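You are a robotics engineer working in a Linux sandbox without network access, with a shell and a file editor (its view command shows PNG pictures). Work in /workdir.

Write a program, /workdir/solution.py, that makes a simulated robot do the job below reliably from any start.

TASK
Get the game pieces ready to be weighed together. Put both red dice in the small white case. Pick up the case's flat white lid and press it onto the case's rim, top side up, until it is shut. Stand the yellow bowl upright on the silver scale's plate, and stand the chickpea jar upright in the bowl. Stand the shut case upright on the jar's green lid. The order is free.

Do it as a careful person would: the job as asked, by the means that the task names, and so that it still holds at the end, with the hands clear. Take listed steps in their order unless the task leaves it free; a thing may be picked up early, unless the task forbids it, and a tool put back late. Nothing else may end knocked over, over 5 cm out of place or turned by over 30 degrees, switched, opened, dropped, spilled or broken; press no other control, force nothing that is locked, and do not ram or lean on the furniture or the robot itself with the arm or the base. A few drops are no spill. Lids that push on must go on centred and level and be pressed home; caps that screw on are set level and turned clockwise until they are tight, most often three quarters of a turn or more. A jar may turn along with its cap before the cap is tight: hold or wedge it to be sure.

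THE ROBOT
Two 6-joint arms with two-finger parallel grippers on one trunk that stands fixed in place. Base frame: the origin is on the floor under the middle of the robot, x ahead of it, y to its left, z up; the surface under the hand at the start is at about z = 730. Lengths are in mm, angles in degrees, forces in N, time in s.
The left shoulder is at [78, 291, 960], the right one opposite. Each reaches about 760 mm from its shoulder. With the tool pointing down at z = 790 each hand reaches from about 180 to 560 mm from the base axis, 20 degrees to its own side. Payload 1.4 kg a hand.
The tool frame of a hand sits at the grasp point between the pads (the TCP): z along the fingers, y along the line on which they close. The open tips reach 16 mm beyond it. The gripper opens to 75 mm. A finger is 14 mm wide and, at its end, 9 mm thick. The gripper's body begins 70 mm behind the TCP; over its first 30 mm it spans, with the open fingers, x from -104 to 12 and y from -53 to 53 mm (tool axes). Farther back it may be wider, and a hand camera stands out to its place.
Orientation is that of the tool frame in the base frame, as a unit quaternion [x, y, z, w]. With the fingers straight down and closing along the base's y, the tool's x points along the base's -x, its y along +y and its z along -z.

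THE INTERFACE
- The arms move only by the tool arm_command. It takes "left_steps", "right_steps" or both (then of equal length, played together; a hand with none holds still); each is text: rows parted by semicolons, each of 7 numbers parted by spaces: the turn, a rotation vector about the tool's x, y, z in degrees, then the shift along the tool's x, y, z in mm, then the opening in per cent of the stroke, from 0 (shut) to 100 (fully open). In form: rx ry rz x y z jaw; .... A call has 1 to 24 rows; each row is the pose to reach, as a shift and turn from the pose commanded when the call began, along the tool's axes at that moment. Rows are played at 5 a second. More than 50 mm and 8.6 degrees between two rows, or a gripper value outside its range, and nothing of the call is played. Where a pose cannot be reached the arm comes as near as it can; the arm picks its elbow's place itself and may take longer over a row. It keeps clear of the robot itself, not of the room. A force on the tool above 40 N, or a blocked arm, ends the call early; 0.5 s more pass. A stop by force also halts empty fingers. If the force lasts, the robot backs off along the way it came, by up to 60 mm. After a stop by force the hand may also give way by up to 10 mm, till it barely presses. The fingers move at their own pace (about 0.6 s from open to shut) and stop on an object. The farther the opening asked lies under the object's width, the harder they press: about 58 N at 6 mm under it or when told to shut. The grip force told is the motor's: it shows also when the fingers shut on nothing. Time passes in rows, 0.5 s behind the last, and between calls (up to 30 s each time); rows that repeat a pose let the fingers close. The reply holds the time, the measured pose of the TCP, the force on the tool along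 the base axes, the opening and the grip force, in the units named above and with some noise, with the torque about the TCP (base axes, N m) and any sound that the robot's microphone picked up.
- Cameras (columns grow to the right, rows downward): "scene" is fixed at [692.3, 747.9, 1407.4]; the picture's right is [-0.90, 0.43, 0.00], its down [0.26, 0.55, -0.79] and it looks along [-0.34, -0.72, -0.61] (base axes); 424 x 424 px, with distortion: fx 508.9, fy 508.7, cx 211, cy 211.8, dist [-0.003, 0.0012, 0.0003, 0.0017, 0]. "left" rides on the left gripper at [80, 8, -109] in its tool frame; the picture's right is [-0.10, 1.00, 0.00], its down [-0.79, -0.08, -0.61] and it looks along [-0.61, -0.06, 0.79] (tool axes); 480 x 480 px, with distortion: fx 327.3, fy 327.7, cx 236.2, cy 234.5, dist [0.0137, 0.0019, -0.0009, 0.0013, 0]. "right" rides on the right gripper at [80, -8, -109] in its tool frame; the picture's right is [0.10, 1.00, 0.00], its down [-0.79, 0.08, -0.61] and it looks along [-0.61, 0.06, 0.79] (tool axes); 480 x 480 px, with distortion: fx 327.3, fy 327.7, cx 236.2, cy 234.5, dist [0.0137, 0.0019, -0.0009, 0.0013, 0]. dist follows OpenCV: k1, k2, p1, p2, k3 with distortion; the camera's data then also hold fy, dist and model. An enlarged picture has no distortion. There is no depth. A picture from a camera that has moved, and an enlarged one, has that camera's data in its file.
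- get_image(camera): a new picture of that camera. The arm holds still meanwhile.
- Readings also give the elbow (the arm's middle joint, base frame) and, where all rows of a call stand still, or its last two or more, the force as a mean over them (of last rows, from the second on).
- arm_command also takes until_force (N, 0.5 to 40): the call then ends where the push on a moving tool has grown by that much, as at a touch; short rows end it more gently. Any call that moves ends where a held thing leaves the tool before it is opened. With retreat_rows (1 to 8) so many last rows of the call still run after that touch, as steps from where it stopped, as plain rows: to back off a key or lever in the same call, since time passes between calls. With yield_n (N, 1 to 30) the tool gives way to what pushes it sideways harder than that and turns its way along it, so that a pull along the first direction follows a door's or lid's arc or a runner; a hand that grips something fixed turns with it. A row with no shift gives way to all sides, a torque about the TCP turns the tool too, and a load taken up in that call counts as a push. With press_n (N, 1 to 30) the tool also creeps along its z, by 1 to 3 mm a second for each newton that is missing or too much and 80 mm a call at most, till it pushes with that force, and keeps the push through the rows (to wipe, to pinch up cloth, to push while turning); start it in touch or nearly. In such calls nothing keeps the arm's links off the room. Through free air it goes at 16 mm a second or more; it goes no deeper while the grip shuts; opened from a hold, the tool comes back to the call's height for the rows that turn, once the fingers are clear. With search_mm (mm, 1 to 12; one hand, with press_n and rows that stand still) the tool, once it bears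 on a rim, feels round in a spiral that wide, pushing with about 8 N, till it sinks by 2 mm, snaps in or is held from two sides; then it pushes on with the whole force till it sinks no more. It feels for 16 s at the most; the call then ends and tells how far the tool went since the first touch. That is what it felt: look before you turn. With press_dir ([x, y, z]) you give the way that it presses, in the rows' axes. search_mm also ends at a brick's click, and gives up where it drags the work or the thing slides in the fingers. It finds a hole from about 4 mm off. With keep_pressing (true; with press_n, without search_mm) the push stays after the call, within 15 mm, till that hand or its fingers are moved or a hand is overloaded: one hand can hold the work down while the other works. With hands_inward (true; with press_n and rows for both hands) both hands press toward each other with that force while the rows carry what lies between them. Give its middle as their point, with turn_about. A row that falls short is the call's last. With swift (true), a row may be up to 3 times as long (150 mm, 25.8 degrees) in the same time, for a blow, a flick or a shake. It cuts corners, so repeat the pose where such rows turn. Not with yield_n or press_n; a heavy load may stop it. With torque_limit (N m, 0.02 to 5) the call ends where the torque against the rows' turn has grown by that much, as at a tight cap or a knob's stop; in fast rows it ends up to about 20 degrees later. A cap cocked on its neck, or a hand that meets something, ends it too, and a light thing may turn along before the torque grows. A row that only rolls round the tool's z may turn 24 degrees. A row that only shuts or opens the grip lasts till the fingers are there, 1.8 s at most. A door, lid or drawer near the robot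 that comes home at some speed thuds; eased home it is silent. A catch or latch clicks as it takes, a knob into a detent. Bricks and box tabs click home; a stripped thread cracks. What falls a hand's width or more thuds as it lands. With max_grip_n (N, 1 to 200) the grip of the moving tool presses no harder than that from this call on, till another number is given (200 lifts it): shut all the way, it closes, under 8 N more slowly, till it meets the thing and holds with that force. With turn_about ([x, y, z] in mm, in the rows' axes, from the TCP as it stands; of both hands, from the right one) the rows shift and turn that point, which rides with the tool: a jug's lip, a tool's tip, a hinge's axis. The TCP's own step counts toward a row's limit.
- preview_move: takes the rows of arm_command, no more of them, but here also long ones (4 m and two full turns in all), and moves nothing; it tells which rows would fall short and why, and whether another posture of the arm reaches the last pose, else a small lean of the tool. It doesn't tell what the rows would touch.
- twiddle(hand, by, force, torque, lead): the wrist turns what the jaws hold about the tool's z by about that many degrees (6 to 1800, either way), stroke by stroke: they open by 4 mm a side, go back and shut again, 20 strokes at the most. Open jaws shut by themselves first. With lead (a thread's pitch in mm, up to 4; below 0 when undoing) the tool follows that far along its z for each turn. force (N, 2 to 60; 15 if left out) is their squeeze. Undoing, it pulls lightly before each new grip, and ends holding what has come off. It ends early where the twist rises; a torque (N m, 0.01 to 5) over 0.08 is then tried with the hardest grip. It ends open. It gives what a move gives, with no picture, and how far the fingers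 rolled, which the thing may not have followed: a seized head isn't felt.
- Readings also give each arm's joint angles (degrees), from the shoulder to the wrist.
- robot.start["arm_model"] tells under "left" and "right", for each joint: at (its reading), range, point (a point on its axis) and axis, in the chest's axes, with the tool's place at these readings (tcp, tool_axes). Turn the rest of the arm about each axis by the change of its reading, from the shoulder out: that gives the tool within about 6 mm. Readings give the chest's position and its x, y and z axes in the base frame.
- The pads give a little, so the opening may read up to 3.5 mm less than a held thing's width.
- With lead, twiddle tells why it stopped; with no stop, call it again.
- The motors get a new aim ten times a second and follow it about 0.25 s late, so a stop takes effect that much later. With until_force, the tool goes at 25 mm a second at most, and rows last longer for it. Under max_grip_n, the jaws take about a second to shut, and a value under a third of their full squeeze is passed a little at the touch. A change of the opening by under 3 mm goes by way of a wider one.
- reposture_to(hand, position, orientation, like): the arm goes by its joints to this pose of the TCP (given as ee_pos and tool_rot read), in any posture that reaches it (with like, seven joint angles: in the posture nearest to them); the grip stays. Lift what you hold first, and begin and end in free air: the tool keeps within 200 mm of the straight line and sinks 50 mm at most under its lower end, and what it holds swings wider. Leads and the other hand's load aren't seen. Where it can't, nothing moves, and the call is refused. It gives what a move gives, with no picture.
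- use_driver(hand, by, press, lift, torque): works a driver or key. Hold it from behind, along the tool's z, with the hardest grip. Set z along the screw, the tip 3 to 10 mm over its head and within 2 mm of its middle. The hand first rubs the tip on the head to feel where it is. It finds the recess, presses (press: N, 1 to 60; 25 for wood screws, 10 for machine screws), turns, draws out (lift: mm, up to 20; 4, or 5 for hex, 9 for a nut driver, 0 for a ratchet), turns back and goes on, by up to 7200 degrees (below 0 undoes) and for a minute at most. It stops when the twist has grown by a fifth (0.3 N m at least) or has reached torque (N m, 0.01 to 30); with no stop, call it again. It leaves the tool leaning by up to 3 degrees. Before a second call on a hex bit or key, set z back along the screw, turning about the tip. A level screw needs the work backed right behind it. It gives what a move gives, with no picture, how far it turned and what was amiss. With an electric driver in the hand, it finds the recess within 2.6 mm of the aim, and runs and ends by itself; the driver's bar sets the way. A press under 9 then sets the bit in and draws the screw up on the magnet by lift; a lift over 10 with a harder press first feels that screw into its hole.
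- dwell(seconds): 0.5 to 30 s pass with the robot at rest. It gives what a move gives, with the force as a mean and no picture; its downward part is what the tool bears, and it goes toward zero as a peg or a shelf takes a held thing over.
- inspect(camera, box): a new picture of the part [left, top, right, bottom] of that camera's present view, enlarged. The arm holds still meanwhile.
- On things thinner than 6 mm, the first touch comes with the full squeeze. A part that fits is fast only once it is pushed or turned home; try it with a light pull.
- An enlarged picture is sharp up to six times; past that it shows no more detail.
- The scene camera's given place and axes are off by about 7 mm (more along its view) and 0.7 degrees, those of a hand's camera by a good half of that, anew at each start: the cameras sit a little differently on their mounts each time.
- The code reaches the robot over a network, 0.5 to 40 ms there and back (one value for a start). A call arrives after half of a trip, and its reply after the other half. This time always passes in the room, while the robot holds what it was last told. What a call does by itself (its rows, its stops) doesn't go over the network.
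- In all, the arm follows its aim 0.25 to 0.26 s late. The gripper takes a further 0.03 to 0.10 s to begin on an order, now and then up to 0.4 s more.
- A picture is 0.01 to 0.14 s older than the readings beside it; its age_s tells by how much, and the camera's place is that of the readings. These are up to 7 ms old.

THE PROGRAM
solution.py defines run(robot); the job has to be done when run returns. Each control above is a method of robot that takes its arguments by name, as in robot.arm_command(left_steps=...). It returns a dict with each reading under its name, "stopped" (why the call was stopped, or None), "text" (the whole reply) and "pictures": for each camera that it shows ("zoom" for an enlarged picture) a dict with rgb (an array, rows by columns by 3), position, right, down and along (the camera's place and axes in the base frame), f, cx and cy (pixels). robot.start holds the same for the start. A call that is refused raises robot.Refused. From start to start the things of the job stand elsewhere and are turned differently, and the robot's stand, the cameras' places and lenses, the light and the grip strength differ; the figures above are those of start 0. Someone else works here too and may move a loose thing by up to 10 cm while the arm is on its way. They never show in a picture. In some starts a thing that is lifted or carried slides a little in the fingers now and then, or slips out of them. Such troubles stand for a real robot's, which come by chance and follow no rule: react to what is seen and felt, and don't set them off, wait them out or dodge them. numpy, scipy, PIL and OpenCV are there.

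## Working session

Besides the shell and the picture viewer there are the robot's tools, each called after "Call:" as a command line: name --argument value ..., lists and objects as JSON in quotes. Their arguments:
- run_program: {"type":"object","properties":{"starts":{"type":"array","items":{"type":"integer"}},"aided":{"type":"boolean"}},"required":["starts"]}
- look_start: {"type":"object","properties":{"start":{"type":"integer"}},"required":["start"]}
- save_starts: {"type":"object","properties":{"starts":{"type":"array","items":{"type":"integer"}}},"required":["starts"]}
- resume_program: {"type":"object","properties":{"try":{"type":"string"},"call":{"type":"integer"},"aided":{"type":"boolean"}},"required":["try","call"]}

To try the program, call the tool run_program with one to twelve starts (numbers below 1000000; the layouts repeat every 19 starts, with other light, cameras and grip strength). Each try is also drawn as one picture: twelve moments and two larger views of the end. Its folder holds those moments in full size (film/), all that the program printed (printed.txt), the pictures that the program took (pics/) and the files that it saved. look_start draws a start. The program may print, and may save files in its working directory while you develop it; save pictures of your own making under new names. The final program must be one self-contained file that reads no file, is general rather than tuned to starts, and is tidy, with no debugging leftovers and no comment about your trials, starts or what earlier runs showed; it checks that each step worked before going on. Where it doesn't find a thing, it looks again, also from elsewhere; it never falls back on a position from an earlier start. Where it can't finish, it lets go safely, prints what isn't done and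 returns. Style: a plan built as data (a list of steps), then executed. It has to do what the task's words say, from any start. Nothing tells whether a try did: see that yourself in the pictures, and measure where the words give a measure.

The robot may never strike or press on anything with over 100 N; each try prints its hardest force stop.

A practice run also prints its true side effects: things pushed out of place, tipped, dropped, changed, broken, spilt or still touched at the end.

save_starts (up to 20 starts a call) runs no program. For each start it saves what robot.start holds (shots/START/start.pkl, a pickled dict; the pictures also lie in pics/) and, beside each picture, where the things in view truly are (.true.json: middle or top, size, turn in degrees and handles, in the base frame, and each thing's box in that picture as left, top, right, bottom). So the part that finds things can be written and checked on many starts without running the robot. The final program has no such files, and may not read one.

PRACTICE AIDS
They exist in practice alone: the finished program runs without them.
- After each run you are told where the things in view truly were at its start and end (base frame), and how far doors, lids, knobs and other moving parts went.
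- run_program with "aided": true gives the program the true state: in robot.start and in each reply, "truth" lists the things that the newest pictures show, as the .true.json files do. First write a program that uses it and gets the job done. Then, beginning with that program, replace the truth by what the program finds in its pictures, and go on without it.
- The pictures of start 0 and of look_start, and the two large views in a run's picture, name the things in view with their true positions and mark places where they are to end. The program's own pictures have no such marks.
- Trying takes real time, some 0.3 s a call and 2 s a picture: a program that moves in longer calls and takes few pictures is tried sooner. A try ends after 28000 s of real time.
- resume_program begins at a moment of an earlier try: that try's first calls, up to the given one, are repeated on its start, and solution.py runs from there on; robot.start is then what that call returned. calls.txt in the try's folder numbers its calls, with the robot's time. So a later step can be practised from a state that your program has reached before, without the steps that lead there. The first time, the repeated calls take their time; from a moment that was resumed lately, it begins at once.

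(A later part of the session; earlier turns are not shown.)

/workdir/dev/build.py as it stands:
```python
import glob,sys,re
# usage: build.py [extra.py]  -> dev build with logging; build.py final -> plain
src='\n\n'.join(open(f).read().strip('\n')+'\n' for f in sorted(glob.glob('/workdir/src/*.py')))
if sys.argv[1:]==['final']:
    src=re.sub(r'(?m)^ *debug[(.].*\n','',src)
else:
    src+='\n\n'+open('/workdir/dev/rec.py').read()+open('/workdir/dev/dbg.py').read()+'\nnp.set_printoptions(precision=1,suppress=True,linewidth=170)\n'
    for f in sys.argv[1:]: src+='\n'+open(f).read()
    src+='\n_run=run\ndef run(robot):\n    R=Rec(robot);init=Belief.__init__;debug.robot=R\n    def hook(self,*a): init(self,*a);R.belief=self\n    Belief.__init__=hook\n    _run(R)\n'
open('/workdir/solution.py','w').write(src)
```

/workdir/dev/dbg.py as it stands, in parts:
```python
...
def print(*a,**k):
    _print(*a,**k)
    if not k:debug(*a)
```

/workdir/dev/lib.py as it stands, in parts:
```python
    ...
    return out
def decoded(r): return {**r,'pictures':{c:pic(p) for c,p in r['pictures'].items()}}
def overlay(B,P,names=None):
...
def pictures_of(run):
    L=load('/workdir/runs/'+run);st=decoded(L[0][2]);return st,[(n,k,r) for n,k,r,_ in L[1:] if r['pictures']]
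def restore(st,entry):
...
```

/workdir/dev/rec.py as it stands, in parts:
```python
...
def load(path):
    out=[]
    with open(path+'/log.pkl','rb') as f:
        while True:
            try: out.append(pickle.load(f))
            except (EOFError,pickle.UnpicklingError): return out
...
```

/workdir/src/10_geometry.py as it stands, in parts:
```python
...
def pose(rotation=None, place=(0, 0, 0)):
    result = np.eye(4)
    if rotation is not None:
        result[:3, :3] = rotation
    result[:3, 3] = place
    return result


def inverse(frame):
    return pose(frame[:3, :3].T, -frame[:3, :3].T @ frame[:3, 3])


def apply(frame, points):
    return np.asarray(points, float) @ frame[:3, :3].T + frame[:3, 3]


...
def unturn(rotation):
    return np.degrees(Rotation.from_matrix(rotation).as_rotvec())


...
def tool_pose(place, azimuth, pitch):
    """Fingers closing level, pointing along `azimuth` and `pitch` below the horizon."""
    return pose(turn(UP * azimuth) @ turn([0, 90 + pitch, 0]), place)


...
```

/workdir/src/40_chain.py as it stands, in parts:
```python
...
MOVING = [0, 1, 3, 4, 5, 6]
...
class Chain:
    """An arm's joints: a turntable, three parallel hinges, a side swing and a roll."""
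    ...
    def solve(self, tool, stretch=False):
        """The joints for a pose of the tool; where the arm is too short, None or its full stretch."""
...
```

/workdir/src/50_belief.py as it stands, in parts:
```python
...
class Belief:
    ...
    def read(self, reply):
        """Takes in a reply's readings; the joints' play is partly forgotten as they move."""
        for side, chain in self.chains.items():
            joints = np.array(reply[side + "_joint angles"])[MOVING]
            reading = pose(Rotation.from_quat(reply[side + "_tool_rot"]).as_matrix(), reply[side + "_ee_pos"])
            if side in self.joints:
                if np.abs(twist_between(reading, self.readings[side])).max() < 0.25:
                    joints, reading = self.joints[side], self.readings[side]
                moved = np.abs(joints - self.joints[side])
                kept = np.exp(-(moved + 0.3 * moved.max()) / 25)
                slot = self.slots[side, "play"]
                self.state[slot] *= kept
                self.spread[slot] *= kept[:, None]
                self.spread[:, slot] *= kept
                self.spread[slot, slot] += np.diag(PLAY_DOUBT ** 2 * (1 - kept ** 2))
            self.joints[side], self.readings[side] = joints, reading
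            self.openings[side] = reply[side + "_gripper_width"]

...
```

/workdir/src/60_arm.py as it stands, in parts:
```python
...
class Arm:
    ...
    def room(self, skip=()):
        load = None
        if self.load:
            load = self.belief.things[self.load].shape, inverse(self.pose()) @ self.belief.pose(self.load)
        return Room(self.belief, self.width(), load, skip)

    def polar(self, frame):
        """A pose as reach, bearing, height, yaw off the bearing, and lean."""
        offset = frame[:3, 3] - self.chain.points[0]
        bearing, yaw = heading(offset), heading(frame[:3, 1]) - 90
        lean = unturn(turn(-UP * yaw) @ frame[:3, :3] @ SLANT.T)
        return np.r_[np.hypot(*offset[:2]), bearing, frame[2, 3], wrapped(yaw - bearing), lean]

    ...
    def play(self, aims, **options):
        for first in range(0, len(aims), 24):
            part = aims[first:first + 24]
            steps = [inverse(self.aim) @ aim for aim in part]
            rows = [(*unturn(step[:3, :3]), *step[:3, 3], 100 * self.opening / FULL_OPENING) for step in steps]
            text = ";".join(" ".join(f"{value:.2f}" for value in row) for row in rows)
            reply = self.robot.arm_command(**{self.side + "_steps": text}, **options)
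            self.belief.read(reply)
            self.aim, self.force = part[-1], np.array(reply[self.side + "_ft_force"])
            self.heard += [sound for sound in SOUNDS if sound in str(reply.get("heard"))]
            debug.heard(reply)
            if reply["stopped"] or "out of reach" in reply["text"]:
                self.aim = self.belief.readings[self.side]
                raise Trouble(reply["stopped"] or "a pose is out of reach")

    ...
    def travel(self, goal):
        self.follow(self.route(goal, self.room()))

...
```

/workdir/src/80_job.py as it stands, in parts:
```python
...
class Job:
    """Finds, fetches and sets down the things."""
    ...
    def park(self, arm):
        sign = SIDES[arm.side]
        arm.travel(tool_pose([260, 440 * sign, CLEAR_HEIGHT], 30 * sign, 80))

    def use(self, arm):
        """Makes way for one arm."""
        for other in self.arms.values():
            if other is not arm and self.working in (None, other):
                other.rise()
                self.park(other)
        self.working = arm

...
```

View /workdir/pics/m.png

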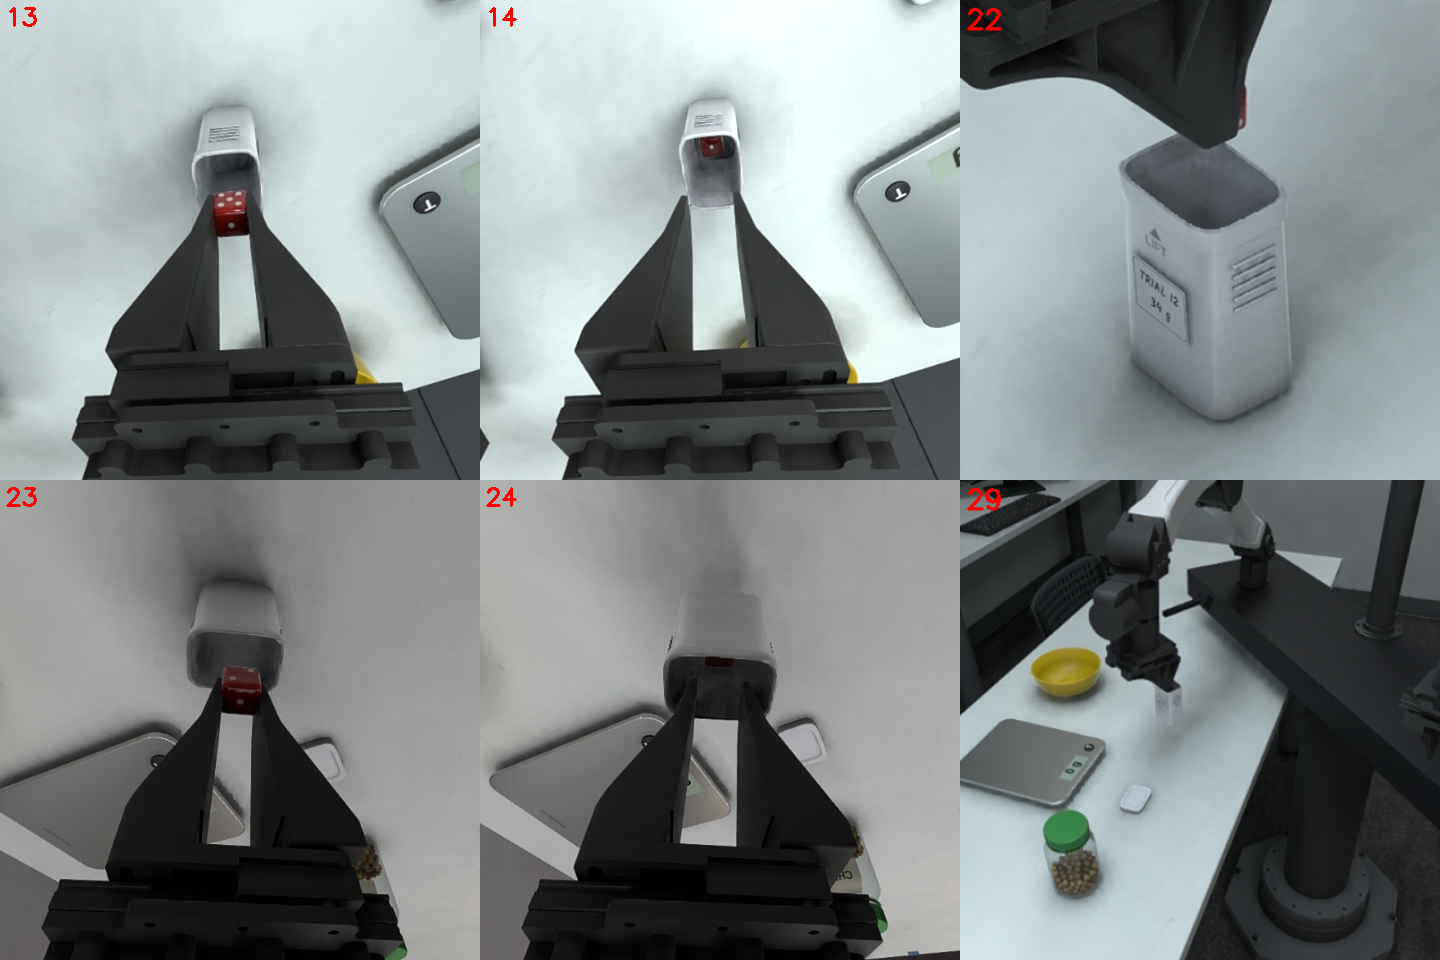

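```bash
cd /workdir/dev; cat > calls.py <<'E'
from lib import *
# calls.py run first last : the calls of a run, briefly
L=load('/workdir/runs/'+sys.argv[1]);n=0
a,b=(int(sys.argv[2]),int(sys.argv[3])) if len(sys.argv)>2 else (0,10**6)
for i,(name,k,r,_) in enumerate(L):
    if i and r['pictures']:n+=1
    bad='out of reach' in r.get('text','') or r.get('stopped')
    if len(sys.argv)<=2:
        if bad and i:print(i,[ (s,len(v.split(';'))) for s,v in k.items() if 'steps' in s],r['stopped'],r['text'][:420].replace('\n',' '))
    elif a<=i<=b:
        if name!='arm_command':print(i,name,k.get('camera'),'#',n-1);continue
        side='left' if 'left_steps' in k else 'right';rows=k[side+'_steps'].split(';')
        print(i,side[0],len(rows),'|',rows[-1],'|',np.array(r[side+'_ee_pos']),np.array(r[side+'_ft_force']),r[side+'_gripper_width'],np.array(r[side+'_joint angles'])[MOVING].round(),'BAD' if bad else '')
E
python3 calls.py 011_start0 | cut -c1-600; python3 calls.py 011_start2| cut -c1-600;  python3 calls.py 011_start6| cut -c1-600 | head -3
```

```text
59 [('right_steps', 6)] None time: 85.1 left_ee_pos: [259.1, 441.7, 1004.7] left_tool_rot: [-0.231, 0.97, 0.025, 0.078] left_ft_force: [1.3, 0.5, -0.2] left_torque: [-0.02, 0.03, -0.01] left_gripper_width: 20.6 left_gripper_force: 0.0 left_joint angles: [-34.5, -4.9, 0.0, 102.8, 72.7, 89.4, -7.7] left_elbow: [59.4, 301.4, 1221.5] right_ee_pos: [215.8, 38.5, 771.8] right_tool_rot: [-0.692, 0.722, 0.01, 0.018] right_ft_force: [-1.8, -3.5, 1.5] rig
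83 [('right_steps', 7)] None time: 106.8 left_ee_pos: [260.5, 438.0, 1010.6] left_tool_rot: [-0.252, 0.965, 0.026, 0.072] left_ft_force: [0.7, 0.7, 1.2] left_torque: [0.01, 0.03, 0.02] left_gripper_width: 75.0 left_gripper_force: 0.1 left_joint angles: [-33.6, -4.3, 0.0, 100.9, 74.7, 90.1, -4.4] left_elbow: [61.6, 298.8, 1224.9] right_ee_pos: [285.0, -108.6, 987.1] right_tool_rot: [-0.154, 0.985, -0.038, -0.061] right_ft_force: [1.2, 0.3, -1.8] 
87 [('right_steps', 5)] None time: 110.6 left_ee_pos: [260.5, 438.0, 1010.6] left_tool_rot: [-0.252, 0.965, 0.026, 0.072] left_ft_force: [1.0, -0.1, 0.1] left_torque: [0.05, 0.0, -0.01] left_gripper_width: 75.0 left_gripper_force: 0.2 left_joint angles: [-33.6, -4.3, 0.0, 100.9, 74.7, 90.1, -4.4] left_elbow: [61.6, 298.8, 1224.9] right_ee_pos: [284.1, -108.9, 988.2] right_tool_rot: [-0.155, 0.985, -0.038, -0.06] right_ft_force: [0.2, 0.3, -2.0] 
88 [('right_steps', 5)] None time: 111.4 left_ee_pos: [260.5, 438.0, 1010.6] left_tool_rot: [-0.252, 0.965, 0.026, 0.072] left_ft_force: [1.2, 0.0, -0.3] left_torque: [-0.02, 0.02, 0.04] left_gripper_width: 75.0 left_gripper_force: 0.2 left_joint angles: [-33.6, -4.3, 0.0, 100.9, 74.7, 90.1, -4.4] left_elbow: [61.6, 298.8, 1224.9] right_ee_pos: [284.5, -108.7, 990.8] right_tool_rot: [-0.154, 0.986, -0.033, -0.055] right_ft_force: [1.7, 0.1, -0.8
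13 [('left_steps', 9)] None time: 29.7 left_ee_pos: [191.6, -82.9, 835.5] left_tool_rot: [0.287, 0.957, -0.029, 0.021] left_ft_force: [-2.5, 8.4, -0.1] left_torque: [0.06, 0.01, 0.01] left_gripper_width: 40.1 left_gripper_force: 0.2 left_joint angles: [67.4, 39.2, 0.0, 84.8, 52.0, 89.8, 34.1] left_elbow: [129.6, 127.8, 1165.5] left hand out of reach, approached as far as the arm can: row 7 (row 7: the arm would meet the robot's body; short by 2
21 [('left_steps', 5)] None time: 38.2 left_ee_pos: [188.7, -92.1, 869.4] left_tool_rot: [0.298, 0.953, -0.039, 0.025] left_ft_force: [-0.9, 0.9, 1.9] left_torque: [0.01, -0.01, 0.04] left_gripper_width: 40.1 left_gripper_force: 0.1 left_joint angles: [68.2, 37.5, 0.0, 79.4, 57.8, 89.4, 33.6] left_elbow: [126.1, 131.1, 1168.4] left hand out of reach, approached as far as the arm can: row 2 (row 2: the arm would meet the robot's body; short by 2
29 [('left_steps', 5)] None time: 46.9 left_ee_pos: [184.3, -95.3, 882.5] left_tool_rot: [0.305, 0.951, -0.045, 0.029] left_ft_force: [0.8, -0.9, 1.8] left_torque: [0.03, 0.04, 0.06] left_gripper_width: 40.1 left_gripper_force: 0.0 left_joint angles: [68.9, 36.5, 0.0, 78.1, 59.4, 89.4, 33.4] left_elbow: [122.9, 134.4, 1172.0] left hand out of reach, approached as far as the arm can: row 2 (row 2: the arm would meet the robot's body; short by 26
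```

```bash
cd /workdir/dev; grep -n "" ../runs/011_start0/calls.txt | sed -n '70,72p' | cut -c1-200; python3 calls.py 011_start0 52 100; cut -c1-170 ../runs/011_start6/debug.txt | head -40
```

```text
70:70 92.7 s arm_command
71:71 93.8 s arm_command
72:72 93.8 s get_image
52 r 20 | -10.39 6.10 -118.80 290.74 384.40 150.80 53.33 | [225.6  19.6 812.8] [-1.4 -3.9  0.9] 40.0 [ 65.  36.  96.  48.  90. -24.] 
53 get_image right # 16
54 r 5 | 0.88 -2.35 0.40 -16.57 6.59 35.01 53.33 | [223.3  40.4 782.3] [ 1.  -0.6  1.5] 40.0 [ 67.  41.  96.  40.  90. -22.] 
55 r 2 | -0.32 0.36 0.38 3.67 3.24 3.37 53.33 | [219.9  38.2 778.4] [ 0.8 -0.1  1. ] 40.0 [ 67.  41.  96.  40.  90. -21.] 
56 get_image right # 17
57 r 2 | 0.03 0.21 0.99 -0.47 3.08 3.00 53.33 | [215.6  37.6 774.1] [ 0.  -1.2  1.9] 40.0 [ 68.  42.  96.  40.  90. -20.] 
58 r 2 | 0.20 -0.42 0.08 -1.06 -1.00 -0.99 53.33 | [216.  38. 774.] [ 0.  -2.   0.8] 40.0 [ 68.  42.  96.  40.  90. -20.] 
59 r 6 | 0.17 -0.43 0.02 0.09 -0.51 25.78 53.33 | [215.8  38.5 771.8] [-1.8 -3.5  1.5] 40.0 [ 68.  42.  96.  39.  90. -20.] BAD
60 r 2 | 0.00 0.00 0.00 0.00 0.00 0.00 53.33 | [215.8  38.5 771.8] [-0.8 -2.6  1.8] 40.0 [ 68.  42.  96.  39.  90. -20.] 
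61 r 2 | 0.00 0.00 0.00 0.00 0.00 0.00 53.33 | [215.8  38.6 771.8] [-0.4 -2.3  0.9] 40.0 [ 68.  42.  96.  39.  90. -20.] 
62 r 2 | 0.00 0.00 0.00 0.00 0.00 0.00 53.33 | [215.8  38.6 771.8] [-0.5 -2.9  0.8] 40.0 [ 68.  42.  96.  39.  90. -20.] 
63 r 5 | 0.00 -0.00 0.00 -1.04 -0.32 -23.08 53.33 | [214.6  34.9 784.8] [ 0.1 -0.2 -1. ] 40.0 [ 68.  40.  96.  42.  90. -20.] 
64 r 3 | 0.25 -0.64 -0.00 -3.25 -0.99 -7.95 53.33 | [215.9  37.6 792.4] [ 0.  -0.4 -1.2] 40.0 [ 68.  40.  95.  43.  90. -20.] 
65 r 3 | 0.07 -0.38 0.00 -3.05 -0.66 -39.56 53.33 | [216.2  39.2 833.6] [ 0.9  0.1 -1.5] 40.0 [ 68.  35.  92.  50.  90. -20.] 
66 r 2 | 0.00 0.00 0.00 0.00 0.00 0.00 53.33 | [216.2  39.3 833.6] [ 1.1 -0.4 -1. ] 40.0 [ 68.  35.  92.  50.  90. -20.] 
67 r 3 | -0.15 0.66 0.10 6.13 0.46 33.81 53.33 | [218.8  42.5 811.3] [-0.5  0.1  1.4] 40.0 [ 67.  37.  95.  44.  90. -20.] 
68 get_image right # 18
69 r 4 | -0.43 1.89 1.09 6.27 0.48 35.31 53.33 | [217.   36.3 773.3] [-0.4 -1.2  0.8] 40.0 [ 67.  42.  96.  41.  90. -20.] 
70 get_image right # 19
71 r 2 | 0.12 -0.53 0.81 -3.08 -1.99 -0.47 53.33 | [217.5  36.5 771.7] [-3.1 -5.7  2.4] 40.0 [ 67.  42.  96.  40.  90. -19.] 
72 r 2 | -0.03 -0.29 -0.00 -2.32 -1.18 -1.64 53.33 | [219.4  39.4 773.7] [-2.7 -3.4  0.6] 40.0 [ 67.  42.  95.  41.  90. -19.] 
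73 r 6 | -0.12 -0.10 -0.32 1.02 0.51 27.00 53.33 | [220.9  41.7 750.7] [-1.2 -1.1  2.8] 40.0 [ 67.  46.  96.  37.  90. -19.] 
74 r 2 | -0.15 0.26 -0.26 2.32 1.37 3.11 53.33 | [220.7  41.9 750.5] [0.4 1.3 4.7] 40.0 [ 67.  46.  96.  37.  90. -19.] 
75 r 2 | 0.62 -0.88 0.28 -5.69 -1.95 -5.36 53.33 | [220.6  42.1 750.9] [-0.2 -0.5  2.5] 40.0 [ 67.  45.  96.  37.  90. -19.] 
76 r 2 | -0.08 -0.08 0.00 -0.21 0.11 -0.39 53.33 | [220.5  42.2 750.9] [ 0.7 -0.2  2.3] 40.0 [ 67.  45.  96.  37.  90. -19.] 
77 r 2 | 0.00 0.00 0.00 -0.08 -0.02 -2.00 53.33 | [220.4  42.2 751.1] [0.2 1.3 1.1] 40.0 [ 67.  45.  96.  37.  90. -19.] 
78 r 2 | 0.00 0.00 0.00 -0.08 -0.02 -2.00 53.33 | [220.3  42.  751. ] [-0.2 -1.2  0.3] 40.0 [ 67.  45.  96.  37.  90. -19.] 
79 r 2 | -0.05 -0.05 0.00 -0.16 -0.20 -1.99 53.33 | [220.3  41.3 751.3] [-0.7 -2.1 -0.4] 40.0 [ 67.  45.  96.  37.  90. -19.] 
80 r 2 | 0.04 -0.15 -0.00 -0.58 -0.17 -1.98 53.33 | [220.4  41.7 751.3] [ 0.6  0.9 -0.8] 40.0 [ 67.  45.  96.  37.  90. -19.] 
81 r 2 | -0.00 -0.10 0.00 -0.34 -0.12 -1.99 53.33 | [219.9  40.5 751.8] [ 0.5  0.8 -1.7] 40.0 [ 67.  45.  96.  37.  90. -19.] 
82 r 3 | 0.00 0.00 0.00 0.00 0.00 0.00 0.00 | [220.3  41.5 752. ] [ 2.4  4.2 -0.4] 14.6 [ 67.  45.  96.  37.  90. -19.] 
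83 r 6 | 0.00 -0.01 0.00 -1.70 -0.55 -35.14 0.00 | [219.   39.2 785.7] [ 0.4  0.4 -1.7] 14.6 [ 67.  41.  94.  43.  90. -19.] 
84 get_image right # 20
85 r 13 | 2.16 0.52 73.32 34.83 -171.69 -65.95 0.00 | [387.3  -7.1 861.1] [-5.4 -3.1 -1.2] 14.6 [39. 48. 63. 66. 90. 27.] 
86 get_image right # 21
87 r 3 | 0.12 -0.51 1.70 -0.53 0.09 0.49 0.00 | [388.6  -6.1 861.2] [-2.1 -0.8  0.9] 14.6 [39. 48. 63. 66. 91. 28.] 
88 r 4 | 0.46 0.27 0.21 0.44 -1.24 23.46 0.00 | [389.8  -5.8 839.8] [-4.7 -3.   0.6] 14.6 [39. 49. 66. 61. 91. 28.] 
89 inspect scene # 22
90 get_image right # 23
91 r 2 | 0.62 0.32 0.68 -1.26 -1.05 5.67 0.00 | [389.4  -7.6 832.6] [-3.3 -2.6  1.2] 14.6 [39. 50. 66. 62. 91. 29.] 
92 r 2 | -0.18 -0.45 0.00 -1.79 0.52 -1.21 0.00 | [391.8  -5.9 833. ] [ 0.5  1.5 -0.5] 14.6 [39. 50. 65. 62. 91. 29.] 
93 r 3 | -0.02 -0.05 -0.07 0.64 -0.30 6.73 0.00 | [393.   -5.3 829.7] [0.1 0.6 1.4] 14.6 [39. 51. 66. 61. 91. 29.] 
94 r 3 | 0.10 0.18 -0.08 1.39 -0.55 5.37 0.00 | [391.4  -6.5 823.3] [-2.6 -1.3  1.5] 14.6 [39. 51. 67. 60. 91. 29.] 
95 r 2 | -0.02 0.04 -0.01 0.24 -0.03 2.86 0.00 | [391.8  -6.4 821.3] [0.3 0.  0.3] 14.6 [39. 51. 67. 59. 91. 29.] 
96 r 2 | 0.04 0.12 -0.08 0.48 -0.06 2.48 0.00 | [392.   -6.6 819.7] [0.4 0.  2.6] 14.6 [39. 51. 68. 59. 91. 29.] 
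97 r 2 | 0.04 0.19 -0.08 0.59 0.08 2.48 0.00 | [391.9  -7.9 815.7] [-3.2 -1.7  0.3] 14.6 [39. 51. 68. 58. 91. 29.] 
98 r 2 | -0.67 -0.70 0.24 -0.79 1.27 -1.77 0.00 | [393.   -6.8 814.5] [0.6 1.4 0.9] 14.6 [39. 51. 68. 58. 91. 29.] 
99 r 2 | -0.19 -0.48 0.00 -1.21 0.89 1.26 0.00 | [393.9  -6.3 813.9] [1.2 2.5 0.9] 14.6 [39. 51. 68. 57. 91. 29.] 
100 r 2 | 0.00 0.00 0.00 0.00 0.00 0.00 27.47 | [393.9  -6.2 812.7] [4.4 4.3 0.5] 20.2 [39. 51. 68. 57. 91. 29.] 
   #0 s 
   #1 s search bowl+0.90/1.0/1
found bowl scene [ 360.2 -331.5  730. ]
   #2 s search jar+0.79/1.0/1
found jar scene [535.  150.4 730. ]
   #3 s search scale+0.85/1.0/13 search scale-0.44/1.0/-1
found scale scene [ 563.4 -128.7  730. ]
   #4 s search case+0.92/1.0/3
found case scene [369.6  70.9 730. ]
   #5 s search lid+0.94/1.0/1
found lid scene [432.5  34.1 730. ]
   #6 s search die 1-0.25/1.0/-1 search die 1-0.29/1.0/-1 search die 1+0.65/1.0/3 search die 1+0.66/1.0/6
found die 1 scene [169.1 -98.2 730. ]
   #7 s search die 2-0.48/1.0/-1 search die 2-0.48/1.0/-1 search die 2-0.31/1.0/-1 search die 2-0.26/1.0/-1
   #8 l scale+0.63/0.3/5 jar+0.72/0.6/5 lid+0.70/0.9/7 case+0.59/1.0/4 die 1-0.39/1.0/-1 (again)-0.36/1.0/-1
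   #9 l search die 2+1.00/1.0/11 search die 2+1.00/1.0/7 search die 2+1.00/1.0/15 search die 2-0.33/1.0/-1
found die 2 left [393.5  13.1 730. ]
put the first die in the case
pick die 1 left [405.  -72.6 751.   33.4  -0.   30.   -0. ]
  trouble: a pose is out of reach
pick die 1 left [405.  -72.6 751.   33.4  -0.   30.   -0. ]
  trouble: a pose is out of reach
pick die 1 left [405.  -72.6 751.   33.4  -0.   30.   -0. ]
  trouble: a pose is out of reach
pick die 1 left [405.  -72.6 751.   33.4  -0.   30.   -0. ]
  trouble: a pose is out of reach
pick die 1 left [405.  -72.6 751.   33.4  -0.   30.   -0. ]
  trouble: a pose is out of reach
put the second die in the case
pick die 2 left [438.1 -40.6 751.  -32.2   0.   30.    0. ]
   #10 l lid+0.98/1.0/1 case+1.00/0.6/2 die 2-0.42/1.0/-1 (again)-0.49/1.0/-1
   #11 l die 2+0.81/1.0/8
   #12 l lid+0.98/1.0/1 case+0.92/0.6/1 die 2-0.42/1.0/-1 (again)-0.37/1.0/-1
   #13 l die 2+0.86/1.0/5
  at grasp [ 0.  -0.2  0.6  0.2  0.1 -0.2] [-0.5  1.6  0.9]
   TRUTH die 2 [399, 11, 738] yaw 19 tilt 0 err [-5.1 -2.1 -0. ]
  width 14.7
   #14 l lid+0.96/1.0/1 case+0.95/0.6/1 die 2+0.52/0.4/0
   TRUTH die 2 [399, 12, 770] yaw 18 tilt 1 err [-5.4 -1.6 -0.7]
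   #15 l lid+0.96/0.5/1 case+0.85/0.9/1
```

```bash
cd /workdir/dev; python3 - <<'E'
from lib import *
for run in ('011_start0','011_start2','011_start6'):
    L=load('/workdir/runs/'+run)
    for i,(n,k,r,_) in enumerate(L):
        t=r.get('text','')
        if i and 'out of reach' in t:
            side='left' if 'left_steps' in k else 'right'
            print(run,i,r[side+'_ee_pos'],r[side+'_joint angles'],t[t.index('out of reach')-12:][:330])
E
python3 calls.py 011_start2 78 90
```

```text
011_start0 59 [215.8, 38.5, 771.8] [67.5, 41.8, 0.0, 96.5, 39.3, 89.8, -20.1] 
right hand out of reach, approached as far as the arm can: row 2 (row 2: the arm would meet the robot's body; short by 7.0 mm and 0.0 degrees)
right joints allow a turn about the tool's z of: [140.0, 0.0]
chest position: [0.0, -0.1, 959.9]
chest axes: [[1.0, 0.0, 0.0], [0.0, 1.0, 0.0], [0.0, 0.0, 1.0]]
011_start2 83 [285.0, -108.6, 987.1] [37.7, 21.9, 0.0, 78.6, 87.7, 90.4, 19.9] 
right hand out of reach, approached as far as the arm can: row 5 (row 5: joint 4 at its end (1 is at the shoulder); short by 17.0 mm and 0.0 degrees)
right joints allow a turn about the tool's z of: [100.0, -140.0]
chest position: [0.1, 0.0, 960.0]
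chest axes: [[1.0, 0.0, 0.0], [0.0, 1.0, 0.0], [0.0, 0.0, 1.0]]
011_start2 87 [284.1, -108.9, 988.2] [37.8, 21.7, 0.0, 78.6, 87.8, 90.5, 19.9] 
right hand out of reach, approached as far as the arm can: row 1 (row 1: joint 4 at its end (1 is at the shoulder); short by 5.0 mm and 0.0 degrees)
right joints allow a turn about the tool's z of: [100.0, -140.0]
chest position: [0.1, 0.0, 960.0]
chest axes: [[1.0, 0.0, 0.0], [0.0, 1.0, 0.0], [0.0, 0.0, 1.0]]
011_start2 88 [284.5, -108.7, 990.8] [37.7, 21.1, 0.0, 78.7, 87.6, 90.3, 19.9] 
right hand out of reach, approached as far as the arm can: row 1 (row 1: joint 4 at its end (1 is at the shoulder); short by 6.0 mm and 0.0 degrees)
right joints allow a turn about the tool's z of: [100.0, -140.0]
chest position: [0.1, 0.0, 960.0]
chest axes: [[1.0, 0.0, 0.0], [0.0, 1.0, 0.0], [0.0, 0.0, 1.0]]
011_start6 13 [191.6, -82.9, 835.5] [67.4, 39.2, 0.0, 84.8, 52.0, 89.8, 34.1] ]
left hand out of reach, approached as far as the arm can: row 7 (row 7: the arm would meet the robot's body; short by 26.0 mm and 3.0 degrees)
right_ee_pos: [260.5, -439.4, 1009.1]
right_tool_rot: [0.261, 0.962, -0.025, 0.081]
right_ft_force: [2.1, -1.0, 1.1]
right_torque: [-0.01, 0.03, -0.11]
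right_gripper_width: 75.1
right_g
011_start6 21 [188.7, -92.1, 869.4] [68.2, 37.5, 0.0, 79.4, 57.8, 89.4, 33.6] ]
left hand out of reach, approached as far as the arm can: row 2 (row 2: the arm would meet the robot's body; short by 22.0 mm and 1.0 degrees)
right_ee_pos: [260.5, -439.3, 1009.1]
right_tool_rot: [0.261, 0.962, -0.025, 0.081]
right_ft_force: [1.4, -0.2, 1.0]
right_torque: [-0.02, 0.06, -0.05]
right_gripper_width: 75.1
right_g
011_start6 29 [184.3, -95.3, 882.5] [68.9, 36.5, 0.0, 78.1, 59.4, 89.4, 33.4] ]
left hand out of reach, approached as far as the arm can: row 2 (row 2: the arm would meet the robot's body; short by 26.0 mm and 1.0 degrees)
right_ee_pos: [260.4, -439.3, 1009.2]
right_tool_rot: [0.261, 0.962, -0.025, 0.081]
right_ft_force: [0.9, -0.5, 0.6]
right_torque: [-0.05, 0.02, -0.06]
right_gripper_width: 75.1
right_g
011_start6 37 [179.5, -94.9, 881.4] [69.5, 36.7, 0.0, 78.0, 59.7, 89.2, 33.3] ]
left hand out of reach, approached as far as the arm can: row 3 (row 3: the arm would meet the robot's body; short by 33.0 mm and 1.0 degrees)
right_ee_pos: [260.3, -439.3, 1009.2]
right_tool_rot: [0.261, 0.962, -0.025, 0.081]
right_ft_force: [0.6, -0.8, 0.8]
right_torque: [-0.05, 0.06, -0.05]
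right_gripper_width: 75.1
right_g
011_start6 45 [178.4, -94.7, 880.9] [69.7, 36.8, 0.0, 77.9, 59.9, 89.2, 33.1] ]
left hand out of reach, approached as far as the arm can: row 3 (row 3: the arm would meet the robot's body; short by 32.0 mm and 1.0 degrees)
right_ee_pos: [260.3, -439.3, 1009.2]
right_tool_rot: [0.261, 0.962, -0.025, 0.081]
right_ft_force: [0.7, -0.5, 0.0]
right_torque: [-0.04, 0.0, -0.04]
right_gripper_width: 75.1
right_gr
78 r 2 | 0.01 -0.01 -0.23 0.29 0.65 0.40 0.00 | [328.8 -69.1 820.6] [1.7 1.6 0.1] 14.6 [38. 40. 88. 58. 90. 21.] 
79 r 2 | 0.00 0.00 0.00 0.00 0.00 0.00 27.47 | [328.7 -68.9 820.7] [2.  1.6 0.6] 20.7 [38. 40. 88. 58. 90. 21.] 
80 r 6 | 0.01 -0.01 0.00 4.69 -1.80 -49.63 27.47 | [326.2 -71.8 863.4] [ 0.   0.1 -2.5] 20.7 [38. 37. 83. 66. 90. 20.] 
81 get_image right # 25
82 get_image scene # 26
83 r 7 | 0.23 1.00 0.08 70.61 -31.67 -131.16 27.47 | [ 285.  -108.6  987.1] [ 1.2  0.3 -1.8] 20.7 [38. 22. 79. 88. 90. 20.] BAD
84 r 2 | 0.00 0.00 0.00 0.00 0.00 0.00 27.47 | [ 285.  -108.5  987.2] [ 0.3  0.  -1.4] 20.7 [38. 22. 79. 88. 90. 20.] 
85 r 2 | 0.00 0.00 0.00 0.00 0.00 0.00 27.47 | [ 285.1 -108.5  987.2] [ 0.2  1.4 -2.4] 20.7 [38. 22. 79. 88. 90. 20.] 
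86 r 2 | 0.00 0.00 0.00 0.00 0.00 0.00 53.33 | [ 285.1 -108.4  987.3] [ 0.  -0.3 -2.4] 39.8 [38. 22. 79. 88. 90. 20.] 
87 r 5 | -0.00 0.00 -0.00 1.88 -1.09 -22.93 53.33 | [ 284.1 -108.9  988.2] [ 0.2  0.3 -2. ] 39.8 [38. 22. 79. 88. 90. 20.] BAD
88 r 5 | 0.00 -0.00 -0.00 2.59 -1.05 -21.03 53.33 | [ 284.5 -108.7  990.8] [ 1.7  0.1 -0.8] 39.8 [38. 21. 79. 88. 90. 20.] BAD
89 r 2 | 0.00 0.00 0.00 0.00 0.00 0.00 56.00 | [ 283.6 -109.   992.5] [-0.5 -0.7 -2.1] 41.3 [38. 21. 79. 88. 90. 20.] 
90 r 9 | 14.46 0.43 4.82 -106.52 -208.91 142.21 56.00 | [ 438.  -284.5  855.3] [ 0.6 -0.1  1.1] 41.3 [ 10.  41.  80.  63. 107.  -2.] 
```

View /workdir/runs/011_start6/film.png

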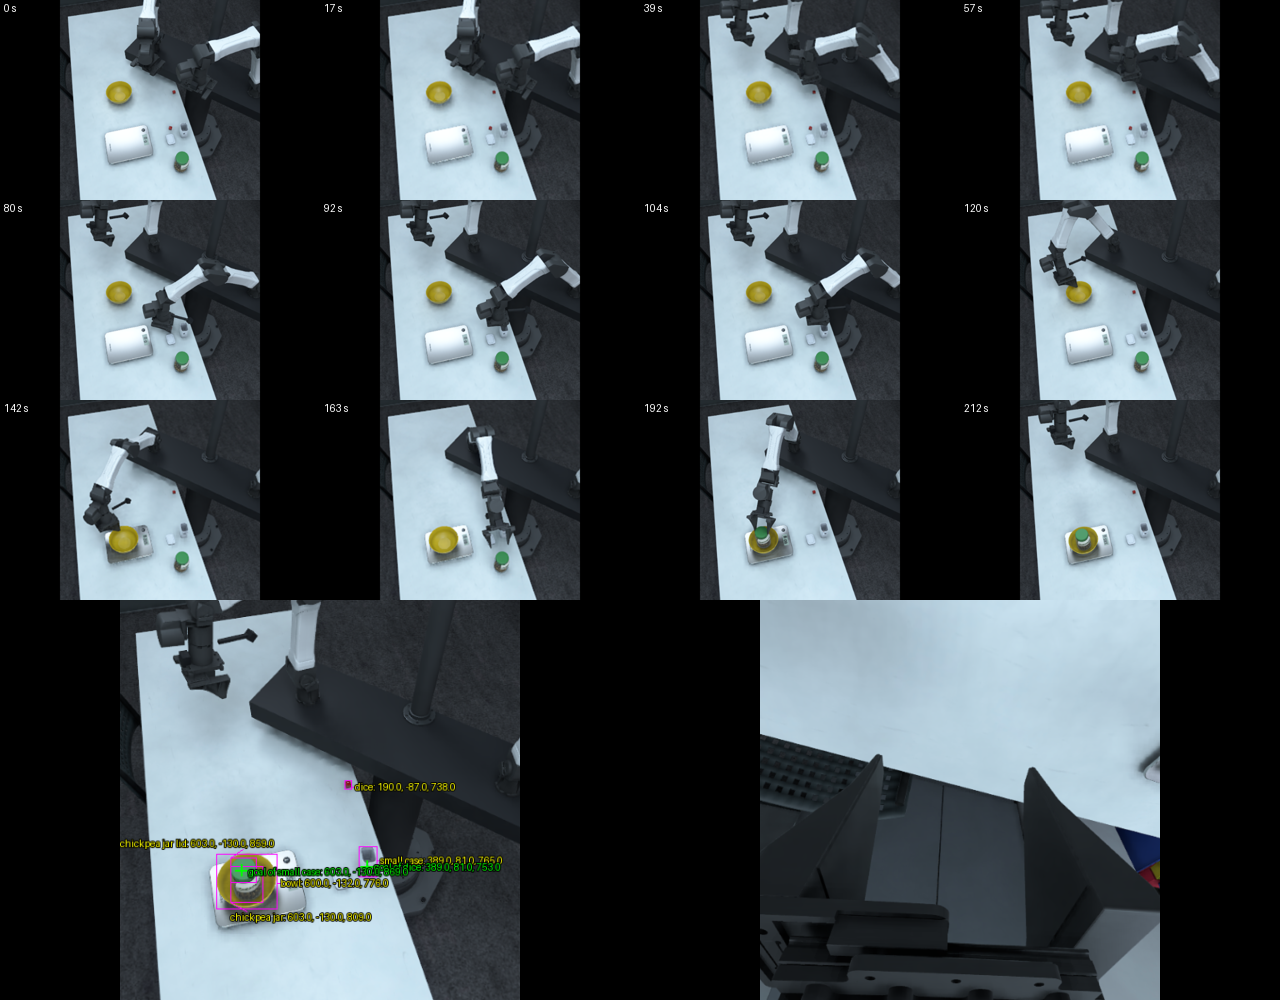

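```bash
cd /workdir; for s in 0 2 6; do stat -c '%y %w %n' runs/011_start$s/{debug.txt,film.png}; ls -l --time-style=full-iso runs/011_start$s/pics | sed -n '2p;$p'; done; stat -c '%y' solution.py; tail -3 runs/011_start2/calls.txt; python3 - <<'E'
import pickle
st=pickle.load(open('/workdir/shots/0/start.pkl','rb'))
for s in ('left','right'):print(st['arm_model'][s]['range'],st['arm_model'][s]['point'])
E
grep -l preview runs/*/calls.txt
```

```text
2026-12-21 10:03:32.759978690 +0000 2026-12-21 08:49:15.159825061 +0000 runs/011_start0/debug.txt
1970-01-01 00:00:00.000000000 +0000 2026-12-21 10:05:13.051982146 +0000 runs/011_start0/film.png
-rw-r--r-- 1 agent agent    274 1970-01-01 00:00:00.000000000 +0000 000_left.json
-rw-r--r-- 1 agent agent 224614 1970-01-01 00:00:00.000000000 +0000 653_zoom.png
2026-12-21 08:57:23.123841879 +0000 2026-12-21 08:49:14.831825050 +0000 runs/011_start2/debug.txt
1970-01-01 00:00:00.000000000 +0000 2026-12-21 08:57:38.511842409 +0000 runs/011_start2/film.png
-rw-r--r-- 1 agent agent    275 1970-01-01 00:00:00.000000000 +0000 000_left.json
-rw-r--r-- 1 agent agent 247093 1970-01-01 00:00:00.000000000 +0000 201_zoom.png
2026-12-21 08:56:55.415840924 +0000 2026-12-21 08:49:14.743825047 +0000 runs/011_start6/debug.txt
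1970-01-01 00:00:00.000000000 +0000 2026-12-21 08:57:24.599841930 +0000 runs/011_start6/film.png
-rw-r--r-- 1 agent agent    274 1970-01-01 00:00:00.000000000 +0000 000_left.json
-rw-r--r-- 1 agent agent 236898 1970-01-01 00:00:00.000000000 +0000 198_zoom.png
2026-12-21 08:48:04.154379448 +0000
180 204.5 s inspect
181 206.2 s arm_command
182 209.4 s arm_command
[[-148.0, 173.0], [-88.0, 118.0], [0.0, 0.0], [2.0, 175.0], [-88.0, 88.0], [2.0, 178.0], [-118.0, 118.0]] [[60.0, 300.0, -40.9], [77.7, 290.6, 0.0], [77.7, 290.6, 0.0], [119.0, 268.7, 259.8], [341.3, 150.9, 279.1], [376.2, 132.4, 205.1], [341.1, 150.7, 169.8]]
[[-148.0, 173.0], [-88.0, 118.0], [0.0, 0.0], [2.0, 175.0], [-88.0, 88.0], [2.0, 178.0], [-118.0, 118.0]] [[60.0, -300.0, -40.9], [77.2, -289.9, 0.0], [77.2, -289.9, 0.0], [134.1, -256.5, 255.6], [350.8, -129.6, 279.4], [385.2, -109.5, 205.6], [351.1, -129.1, 170.1]]
runs/002_start0/calls.txt
```

```bash
cd /workdir; grep -i -m6 -A3 "preview\|row" runs/002_start0/printed.txt | cut -c1-500 | head -30
cat > dev/x_body.py <<'E'
def run(robot):
    job=Job(robot);B=job.belief;rng=np.random.default_rng(int(abs(robot.start['left_ee_pos'][0]*100)));out=[]
    job.park(job.arms['right']);arm=job.arms['left'];arm.travel(tool_pose([330,0,900],-45,80))
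    while len(out)<700:
        place=np.array([rng.uniform(130,330),rng.uniform(-250,330),rng.choice([rng.uniform(745,830),rng.uniform(745,1030)])])
        pol=arm.polar(pose(None,place));f=tool_pose(place,pol[1]+rng.uniform(-100,100),rng.choice([90,90,80,70,60]))
        j=arm.chain.solve(f)
        if arm.chain.room(j)<3:continue
        s=inverse(arm.aim)@f
        r=robot._r.preview_move(left_steps=' '.join(f'{v:.2f}' for v in (*unturn(s[:3,:3]),*s[:3,3],60)))
        out.append((f,j,{k:v for k,v in r.items() if k!='pictures'}))
    pickle.dump(out,open('body.pkl','wb'))
E
python3 dev/build.py dev/x_body.py
```

```text
left hand would fall short: row 1 (row 1: joint 4 at its end (1 is at the shoulder); short by 229.0 mm and 0.0 degrees; no clear posture reaches the last pose from here)
```

Call:
run_program --starts '[0,1,2]' --aided true

```text
start 0: the program ran to its end; ended at 20 s after 702 calls; force stops 0; side effects: none; picture: runs/012_start0/film.png
truly, at the start (base frame, mm): dice middle [227.0, 29.0, 738.0], turned -3.0 degrees; small case middle [392.0, -15.0, 765.0], turned 104.0 degrees; dice middle [419.0, 227.0, 738.0], turned 85.0 degrees; bowl middle [511.0, -261.0, 758.0], turned -19.0 degrees; kitchen scale pan top [648.0, -68.0, 748.0], turned -135.0 degrees; chickpea jar middle [631.0, 216.0, 784.0], turned -16.0 degrees; chickpea jar lid middle [631.0, 216.0, 834.0], turned -16.0 degrees; small case lid middle [503.0, 107.0, 735.0], turned -135.0 degrees; kitchen scale tare button middle [536.0, -34.0, 749.0], slid to -0.0 (shut 0.0, open 2.0); kitchen scale middle [636.0, -56.0, 739.0], turned -135.0 degrees
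truly, at the end (base frame, mm): dice middle [227.0, 29.0, 738.0], turned -3.0 degrees; small case middle [392.0, -15.0, 765.0], turned 104.0 degrees; dice middle [419.0, 227.0, 738.0], turned 85.0 degrees; bowl middle [511.0, -261.0, 758.0], turned -19.0 degrees; kitchen scale pan top [648.0, -68.0, 748.0], turned -135.0 degrees; chickpea jar middle [631.0, 216.0, 784.0], turned -16.0 degrees; chickpea jar lid middle [631.0, 216.0, 834.0], turned -16.0 degrees; kitchen scale tare button middle [536.0, -34.0, 749.0], slid to -0.0 (shut 0.0, open 2.0); small case lid middle [503.0, 107.0, 735.0], turned -135.0 degrees; kitchen scale middle [636.0, -56.0, 739.0], turned -135.0 degrees
truly, parts that move: kitchen scale tare button slides from 0 (shut) to 2 (open) mm: -0 at the start, -0 to -0 on the way, -0 at the end

start 1: the program ran to its end; ended at 9 s after 702 calls; force stops 0; side effects: none; picture: runs/012_start1/film.png
truly, at the start (base frame, mm): dice middle [447.0, -85.0, 738.0], turned 146.0 degrees; small case middle [416.0, -215.0, 765.0], turned 162.0 degrees; dice middle [479.0, -16.0, 738.0], turned -151.0 degrees; bowl middle [550.0, -281.0, 758.0], turned 25.0 degrees; kitchen scale pan top [647.0, -21.0, 748.0], turned -90.0 degrees; chickpea jar middle [418.0, 277.0, 784.0], turned 75.0 degrees; chickpea jar lid middle [418.0, 277.0, 834.0], turned 75.0 degrees; small case lid middle [420.0, 0.0, 735.0], turned -90.0 degrees; kitchen scale tare button middle [543.0, -76.0, 749.0], slid to -0.0 (shut 0.0, open 2.0)
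truly, at the end (base frame, mm): dice middle [447.0, -85.0, 738.0], turned 146.0 degrees; small case middle [416.0, -215.0, 765.0], turned 162.0 degrees; dice middle [479.0, -16.0, 738.0], turned -151.0 degrees; bowl middle [550.0, -281.0, 758.0], turned 25.0 degrees; kitchen scale pan top [647.0, -21.0, 748.0], turned -90.0 degrees; chickpea jar middle [418.0, 277.0, 784.0], turned 75.0 degrees; chickpea jar lid middle [418.0, 277.0, 834.0], turned 75.0 degrees; small case lid middle [420.0, 0.0, 735.0], turned -90.0 degrees; kitchen scale tare button middle [543.0, -76.0, 749.0], slid to -0.0 (shut 0.0, open 2.0); kitchen scale middle [629.0, -21.0, 739.0], turned -90.0 degrees
truly, parts that move: kitchen scale tare button slides from 0 (shut) to 2 (open) mm: -0 at the start, -0 to -0 on the way, -0 at the end

start 2: the program ran to its end; ended at 29 s after 702 calls; force stops 0; side effects: none; picture: runs/012_start2/film.png
truly, at the start (base frame, mm): dice middle [378.0, -119.0, 738.0], turned 159.0 degrees; small case middle [324.0, -57.0, 765.0], turned 17.0 degrees; dice middle [279.0, 55.0, 738.0], turned 111.0 degrees; bowl middle [453.0, -367.0, 758.0], turned 41.0 degrees; kitchen scale pan top [572.0, -145.0, 748.0], turned -135.0 degrees; chickpea jar middle [462.0, 138.0, 784.0], turned 108.0 degrees; chickpea jar lid middle [462.0, 138.0, 834.0], turned 108.0 degrees; small case lid middle [426.0, 30.0, 735.0], turned -135.0 degrees; kitchen scale tare button middle [460.0, -110.0, 749.0], slid to -0.0 (shut 0.0, open 2.0); kitchen scale middle [559.0, -132.0, 739.0], turned -135.0 degrees
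truly, at the end (base frame, mm): dice middle [378.0, -119.0, 738.0], turned 159.0 degrees; small case middle [324.0, -57.0, 765.0], turned 17.0 degrees; dice middle [279.0, 55.0, 738.0], turned 111.0 degrees; bowl middle [453.0, -367.0, 758.0], turned 41.0 degrees; kitchen scale pan top [572.0, -145.0, 748.0], turned -135.0 degrees; chickpea jar middle [462.0, 138.0, 784.0], turned 108.0 degrees; chickpea jar lid middle [462.0, 138.0, 834.0], turned 108.0 degrees; small case lid middle [426.0, 30.0, 735.0], turned -135.0 degrees; kitchen scale tare button middle [460.0, -110.0, 749.0], slid to -0.0 (shut 0.0, open 2.0); kitchen scale middle [559.0, -132.0, 739.0], turned -135.0 degrees
truly, parts that move: kitchen scale tare button slides from 0 (shut) to 2 (open) mm: -0 at the start, -0 to -0 on the way, -0 at the end
```

```bash
cd /workdir/dev; cat > t_body.py <<'E'
from lib import *
import re,collections
D=[]
for s in (0,1,2): D+=pickle.load(open(f'/workdir/runs/012_start{s}/body.pkl','rb'))
print(D[0][2].keys())
print(collections.Counter(re.sub(r'[\d.]+','#',d[2]['text']) for d in D).most_common(12))
st=pickle.load(open('/workdir/shots/0/start.pkl','rb'));C=Chain(st,'left')
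bad=np.array(['body' in d[2]['text'] for d in D]);print(bad.sum())
import matplotlib;matplotlib.use('Agg');import matplotlib.pyplot as plt
fig,ax=plt.subplots(2,3,figsize=(15,10))
for a,(n,p) in zip(ax.ravel(),[('tcp',[0,0,0]),('cam',[80,0,-110]),('palm',[-100,0,-85]),('w',[-50,0,-170]),('w2',[-50,0,-250])]):
    q=np.array([apply(d[0],p) for d in D]);a.scatter(q[~bad,0],q[~bad,2],s=5,c='g');a.scatter(q[bad,0],q[bad,2],s=8,c='r');a.set_title(n)
q=np.array([d[0][:3,3] for d in D]);a=ax[1,2];a.scatter(q[~bad,0],q[~bad,1],s=5,c='g');a.scatter(q[bad,0],q[bad,1],s=8,c='r')
plt.tight_layout();plt.savefig('/workdir/pics/m.png',dpi=80)
E
python3 t_body.py
```

```text
dict_keys(['stopped', 'text', 'left hand would fall short', 'truth'])
[('every row is in reach', 1215), ("left hand would fall short: row # (row #: the arm would meet the robot's body; short by # mm and # degrees; no clear posture reaches the last pose from here)", 584), ("left hand would fall short: row # (row #: the arm would meet the robot's body; short by # mm and # degrees; no clear posture reaches the last pose from here; it does with the tool turned by [-#, #, #] degrees about the base axes)", 106), ("left hand would fall short: row # (row #: the arm would meet the robot's body; short by # mm and # degrees; no clear posture reaches the last pose from here; it does with the tool turned by [-#, #, -#] degrees about the base axes)", 94), ("left hand would fall short: row # (row #: the arm would meet the robot's body; short by # mm and # degrees; no clear posture reaches the last pose from here; it does with the tool turned by [#, #, #] degrees about the base axes)", 62), ("left hand would fall short: row # (row #: the arm would meet the robot's body; short by # mm and # degrees; no clear posture reaches the last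 pose from here; it does with the tool turned by [#, #, -#] degrees about the base axes)", 33), ("left hand would fall short: row # (row #: the arm would meet the robot's body; short by # mm and # degrees; another posture of the arm reaches the last pose)", 3), ("left hand would fall short: row # (row #: the arm would meet the robot's body; short by # mm and # degrees; no clear posture reaches the last pose from here; it does with the tool turned by [-#, -#, -#] degrees about the base axes)", 2), ('left hand would fall short: row # (row #: the arm would meet the other arm; short by # mm and # degrees; no clear posture reaches the last pose from here; it does with the tool turned by [-#, #, #] degrees about the base axes)', 1)]
884Traceback (most recent call last):
  File "/workdir/dev/t_body.py", line 9, in <module>
    import matplotlib;matplotlib.use('Agg');import matplotlib.pyplot as plt
    ^^^^^^^^^^^^^^^^^
ModuleNotFoundError: No module named 'matplotlib'
```

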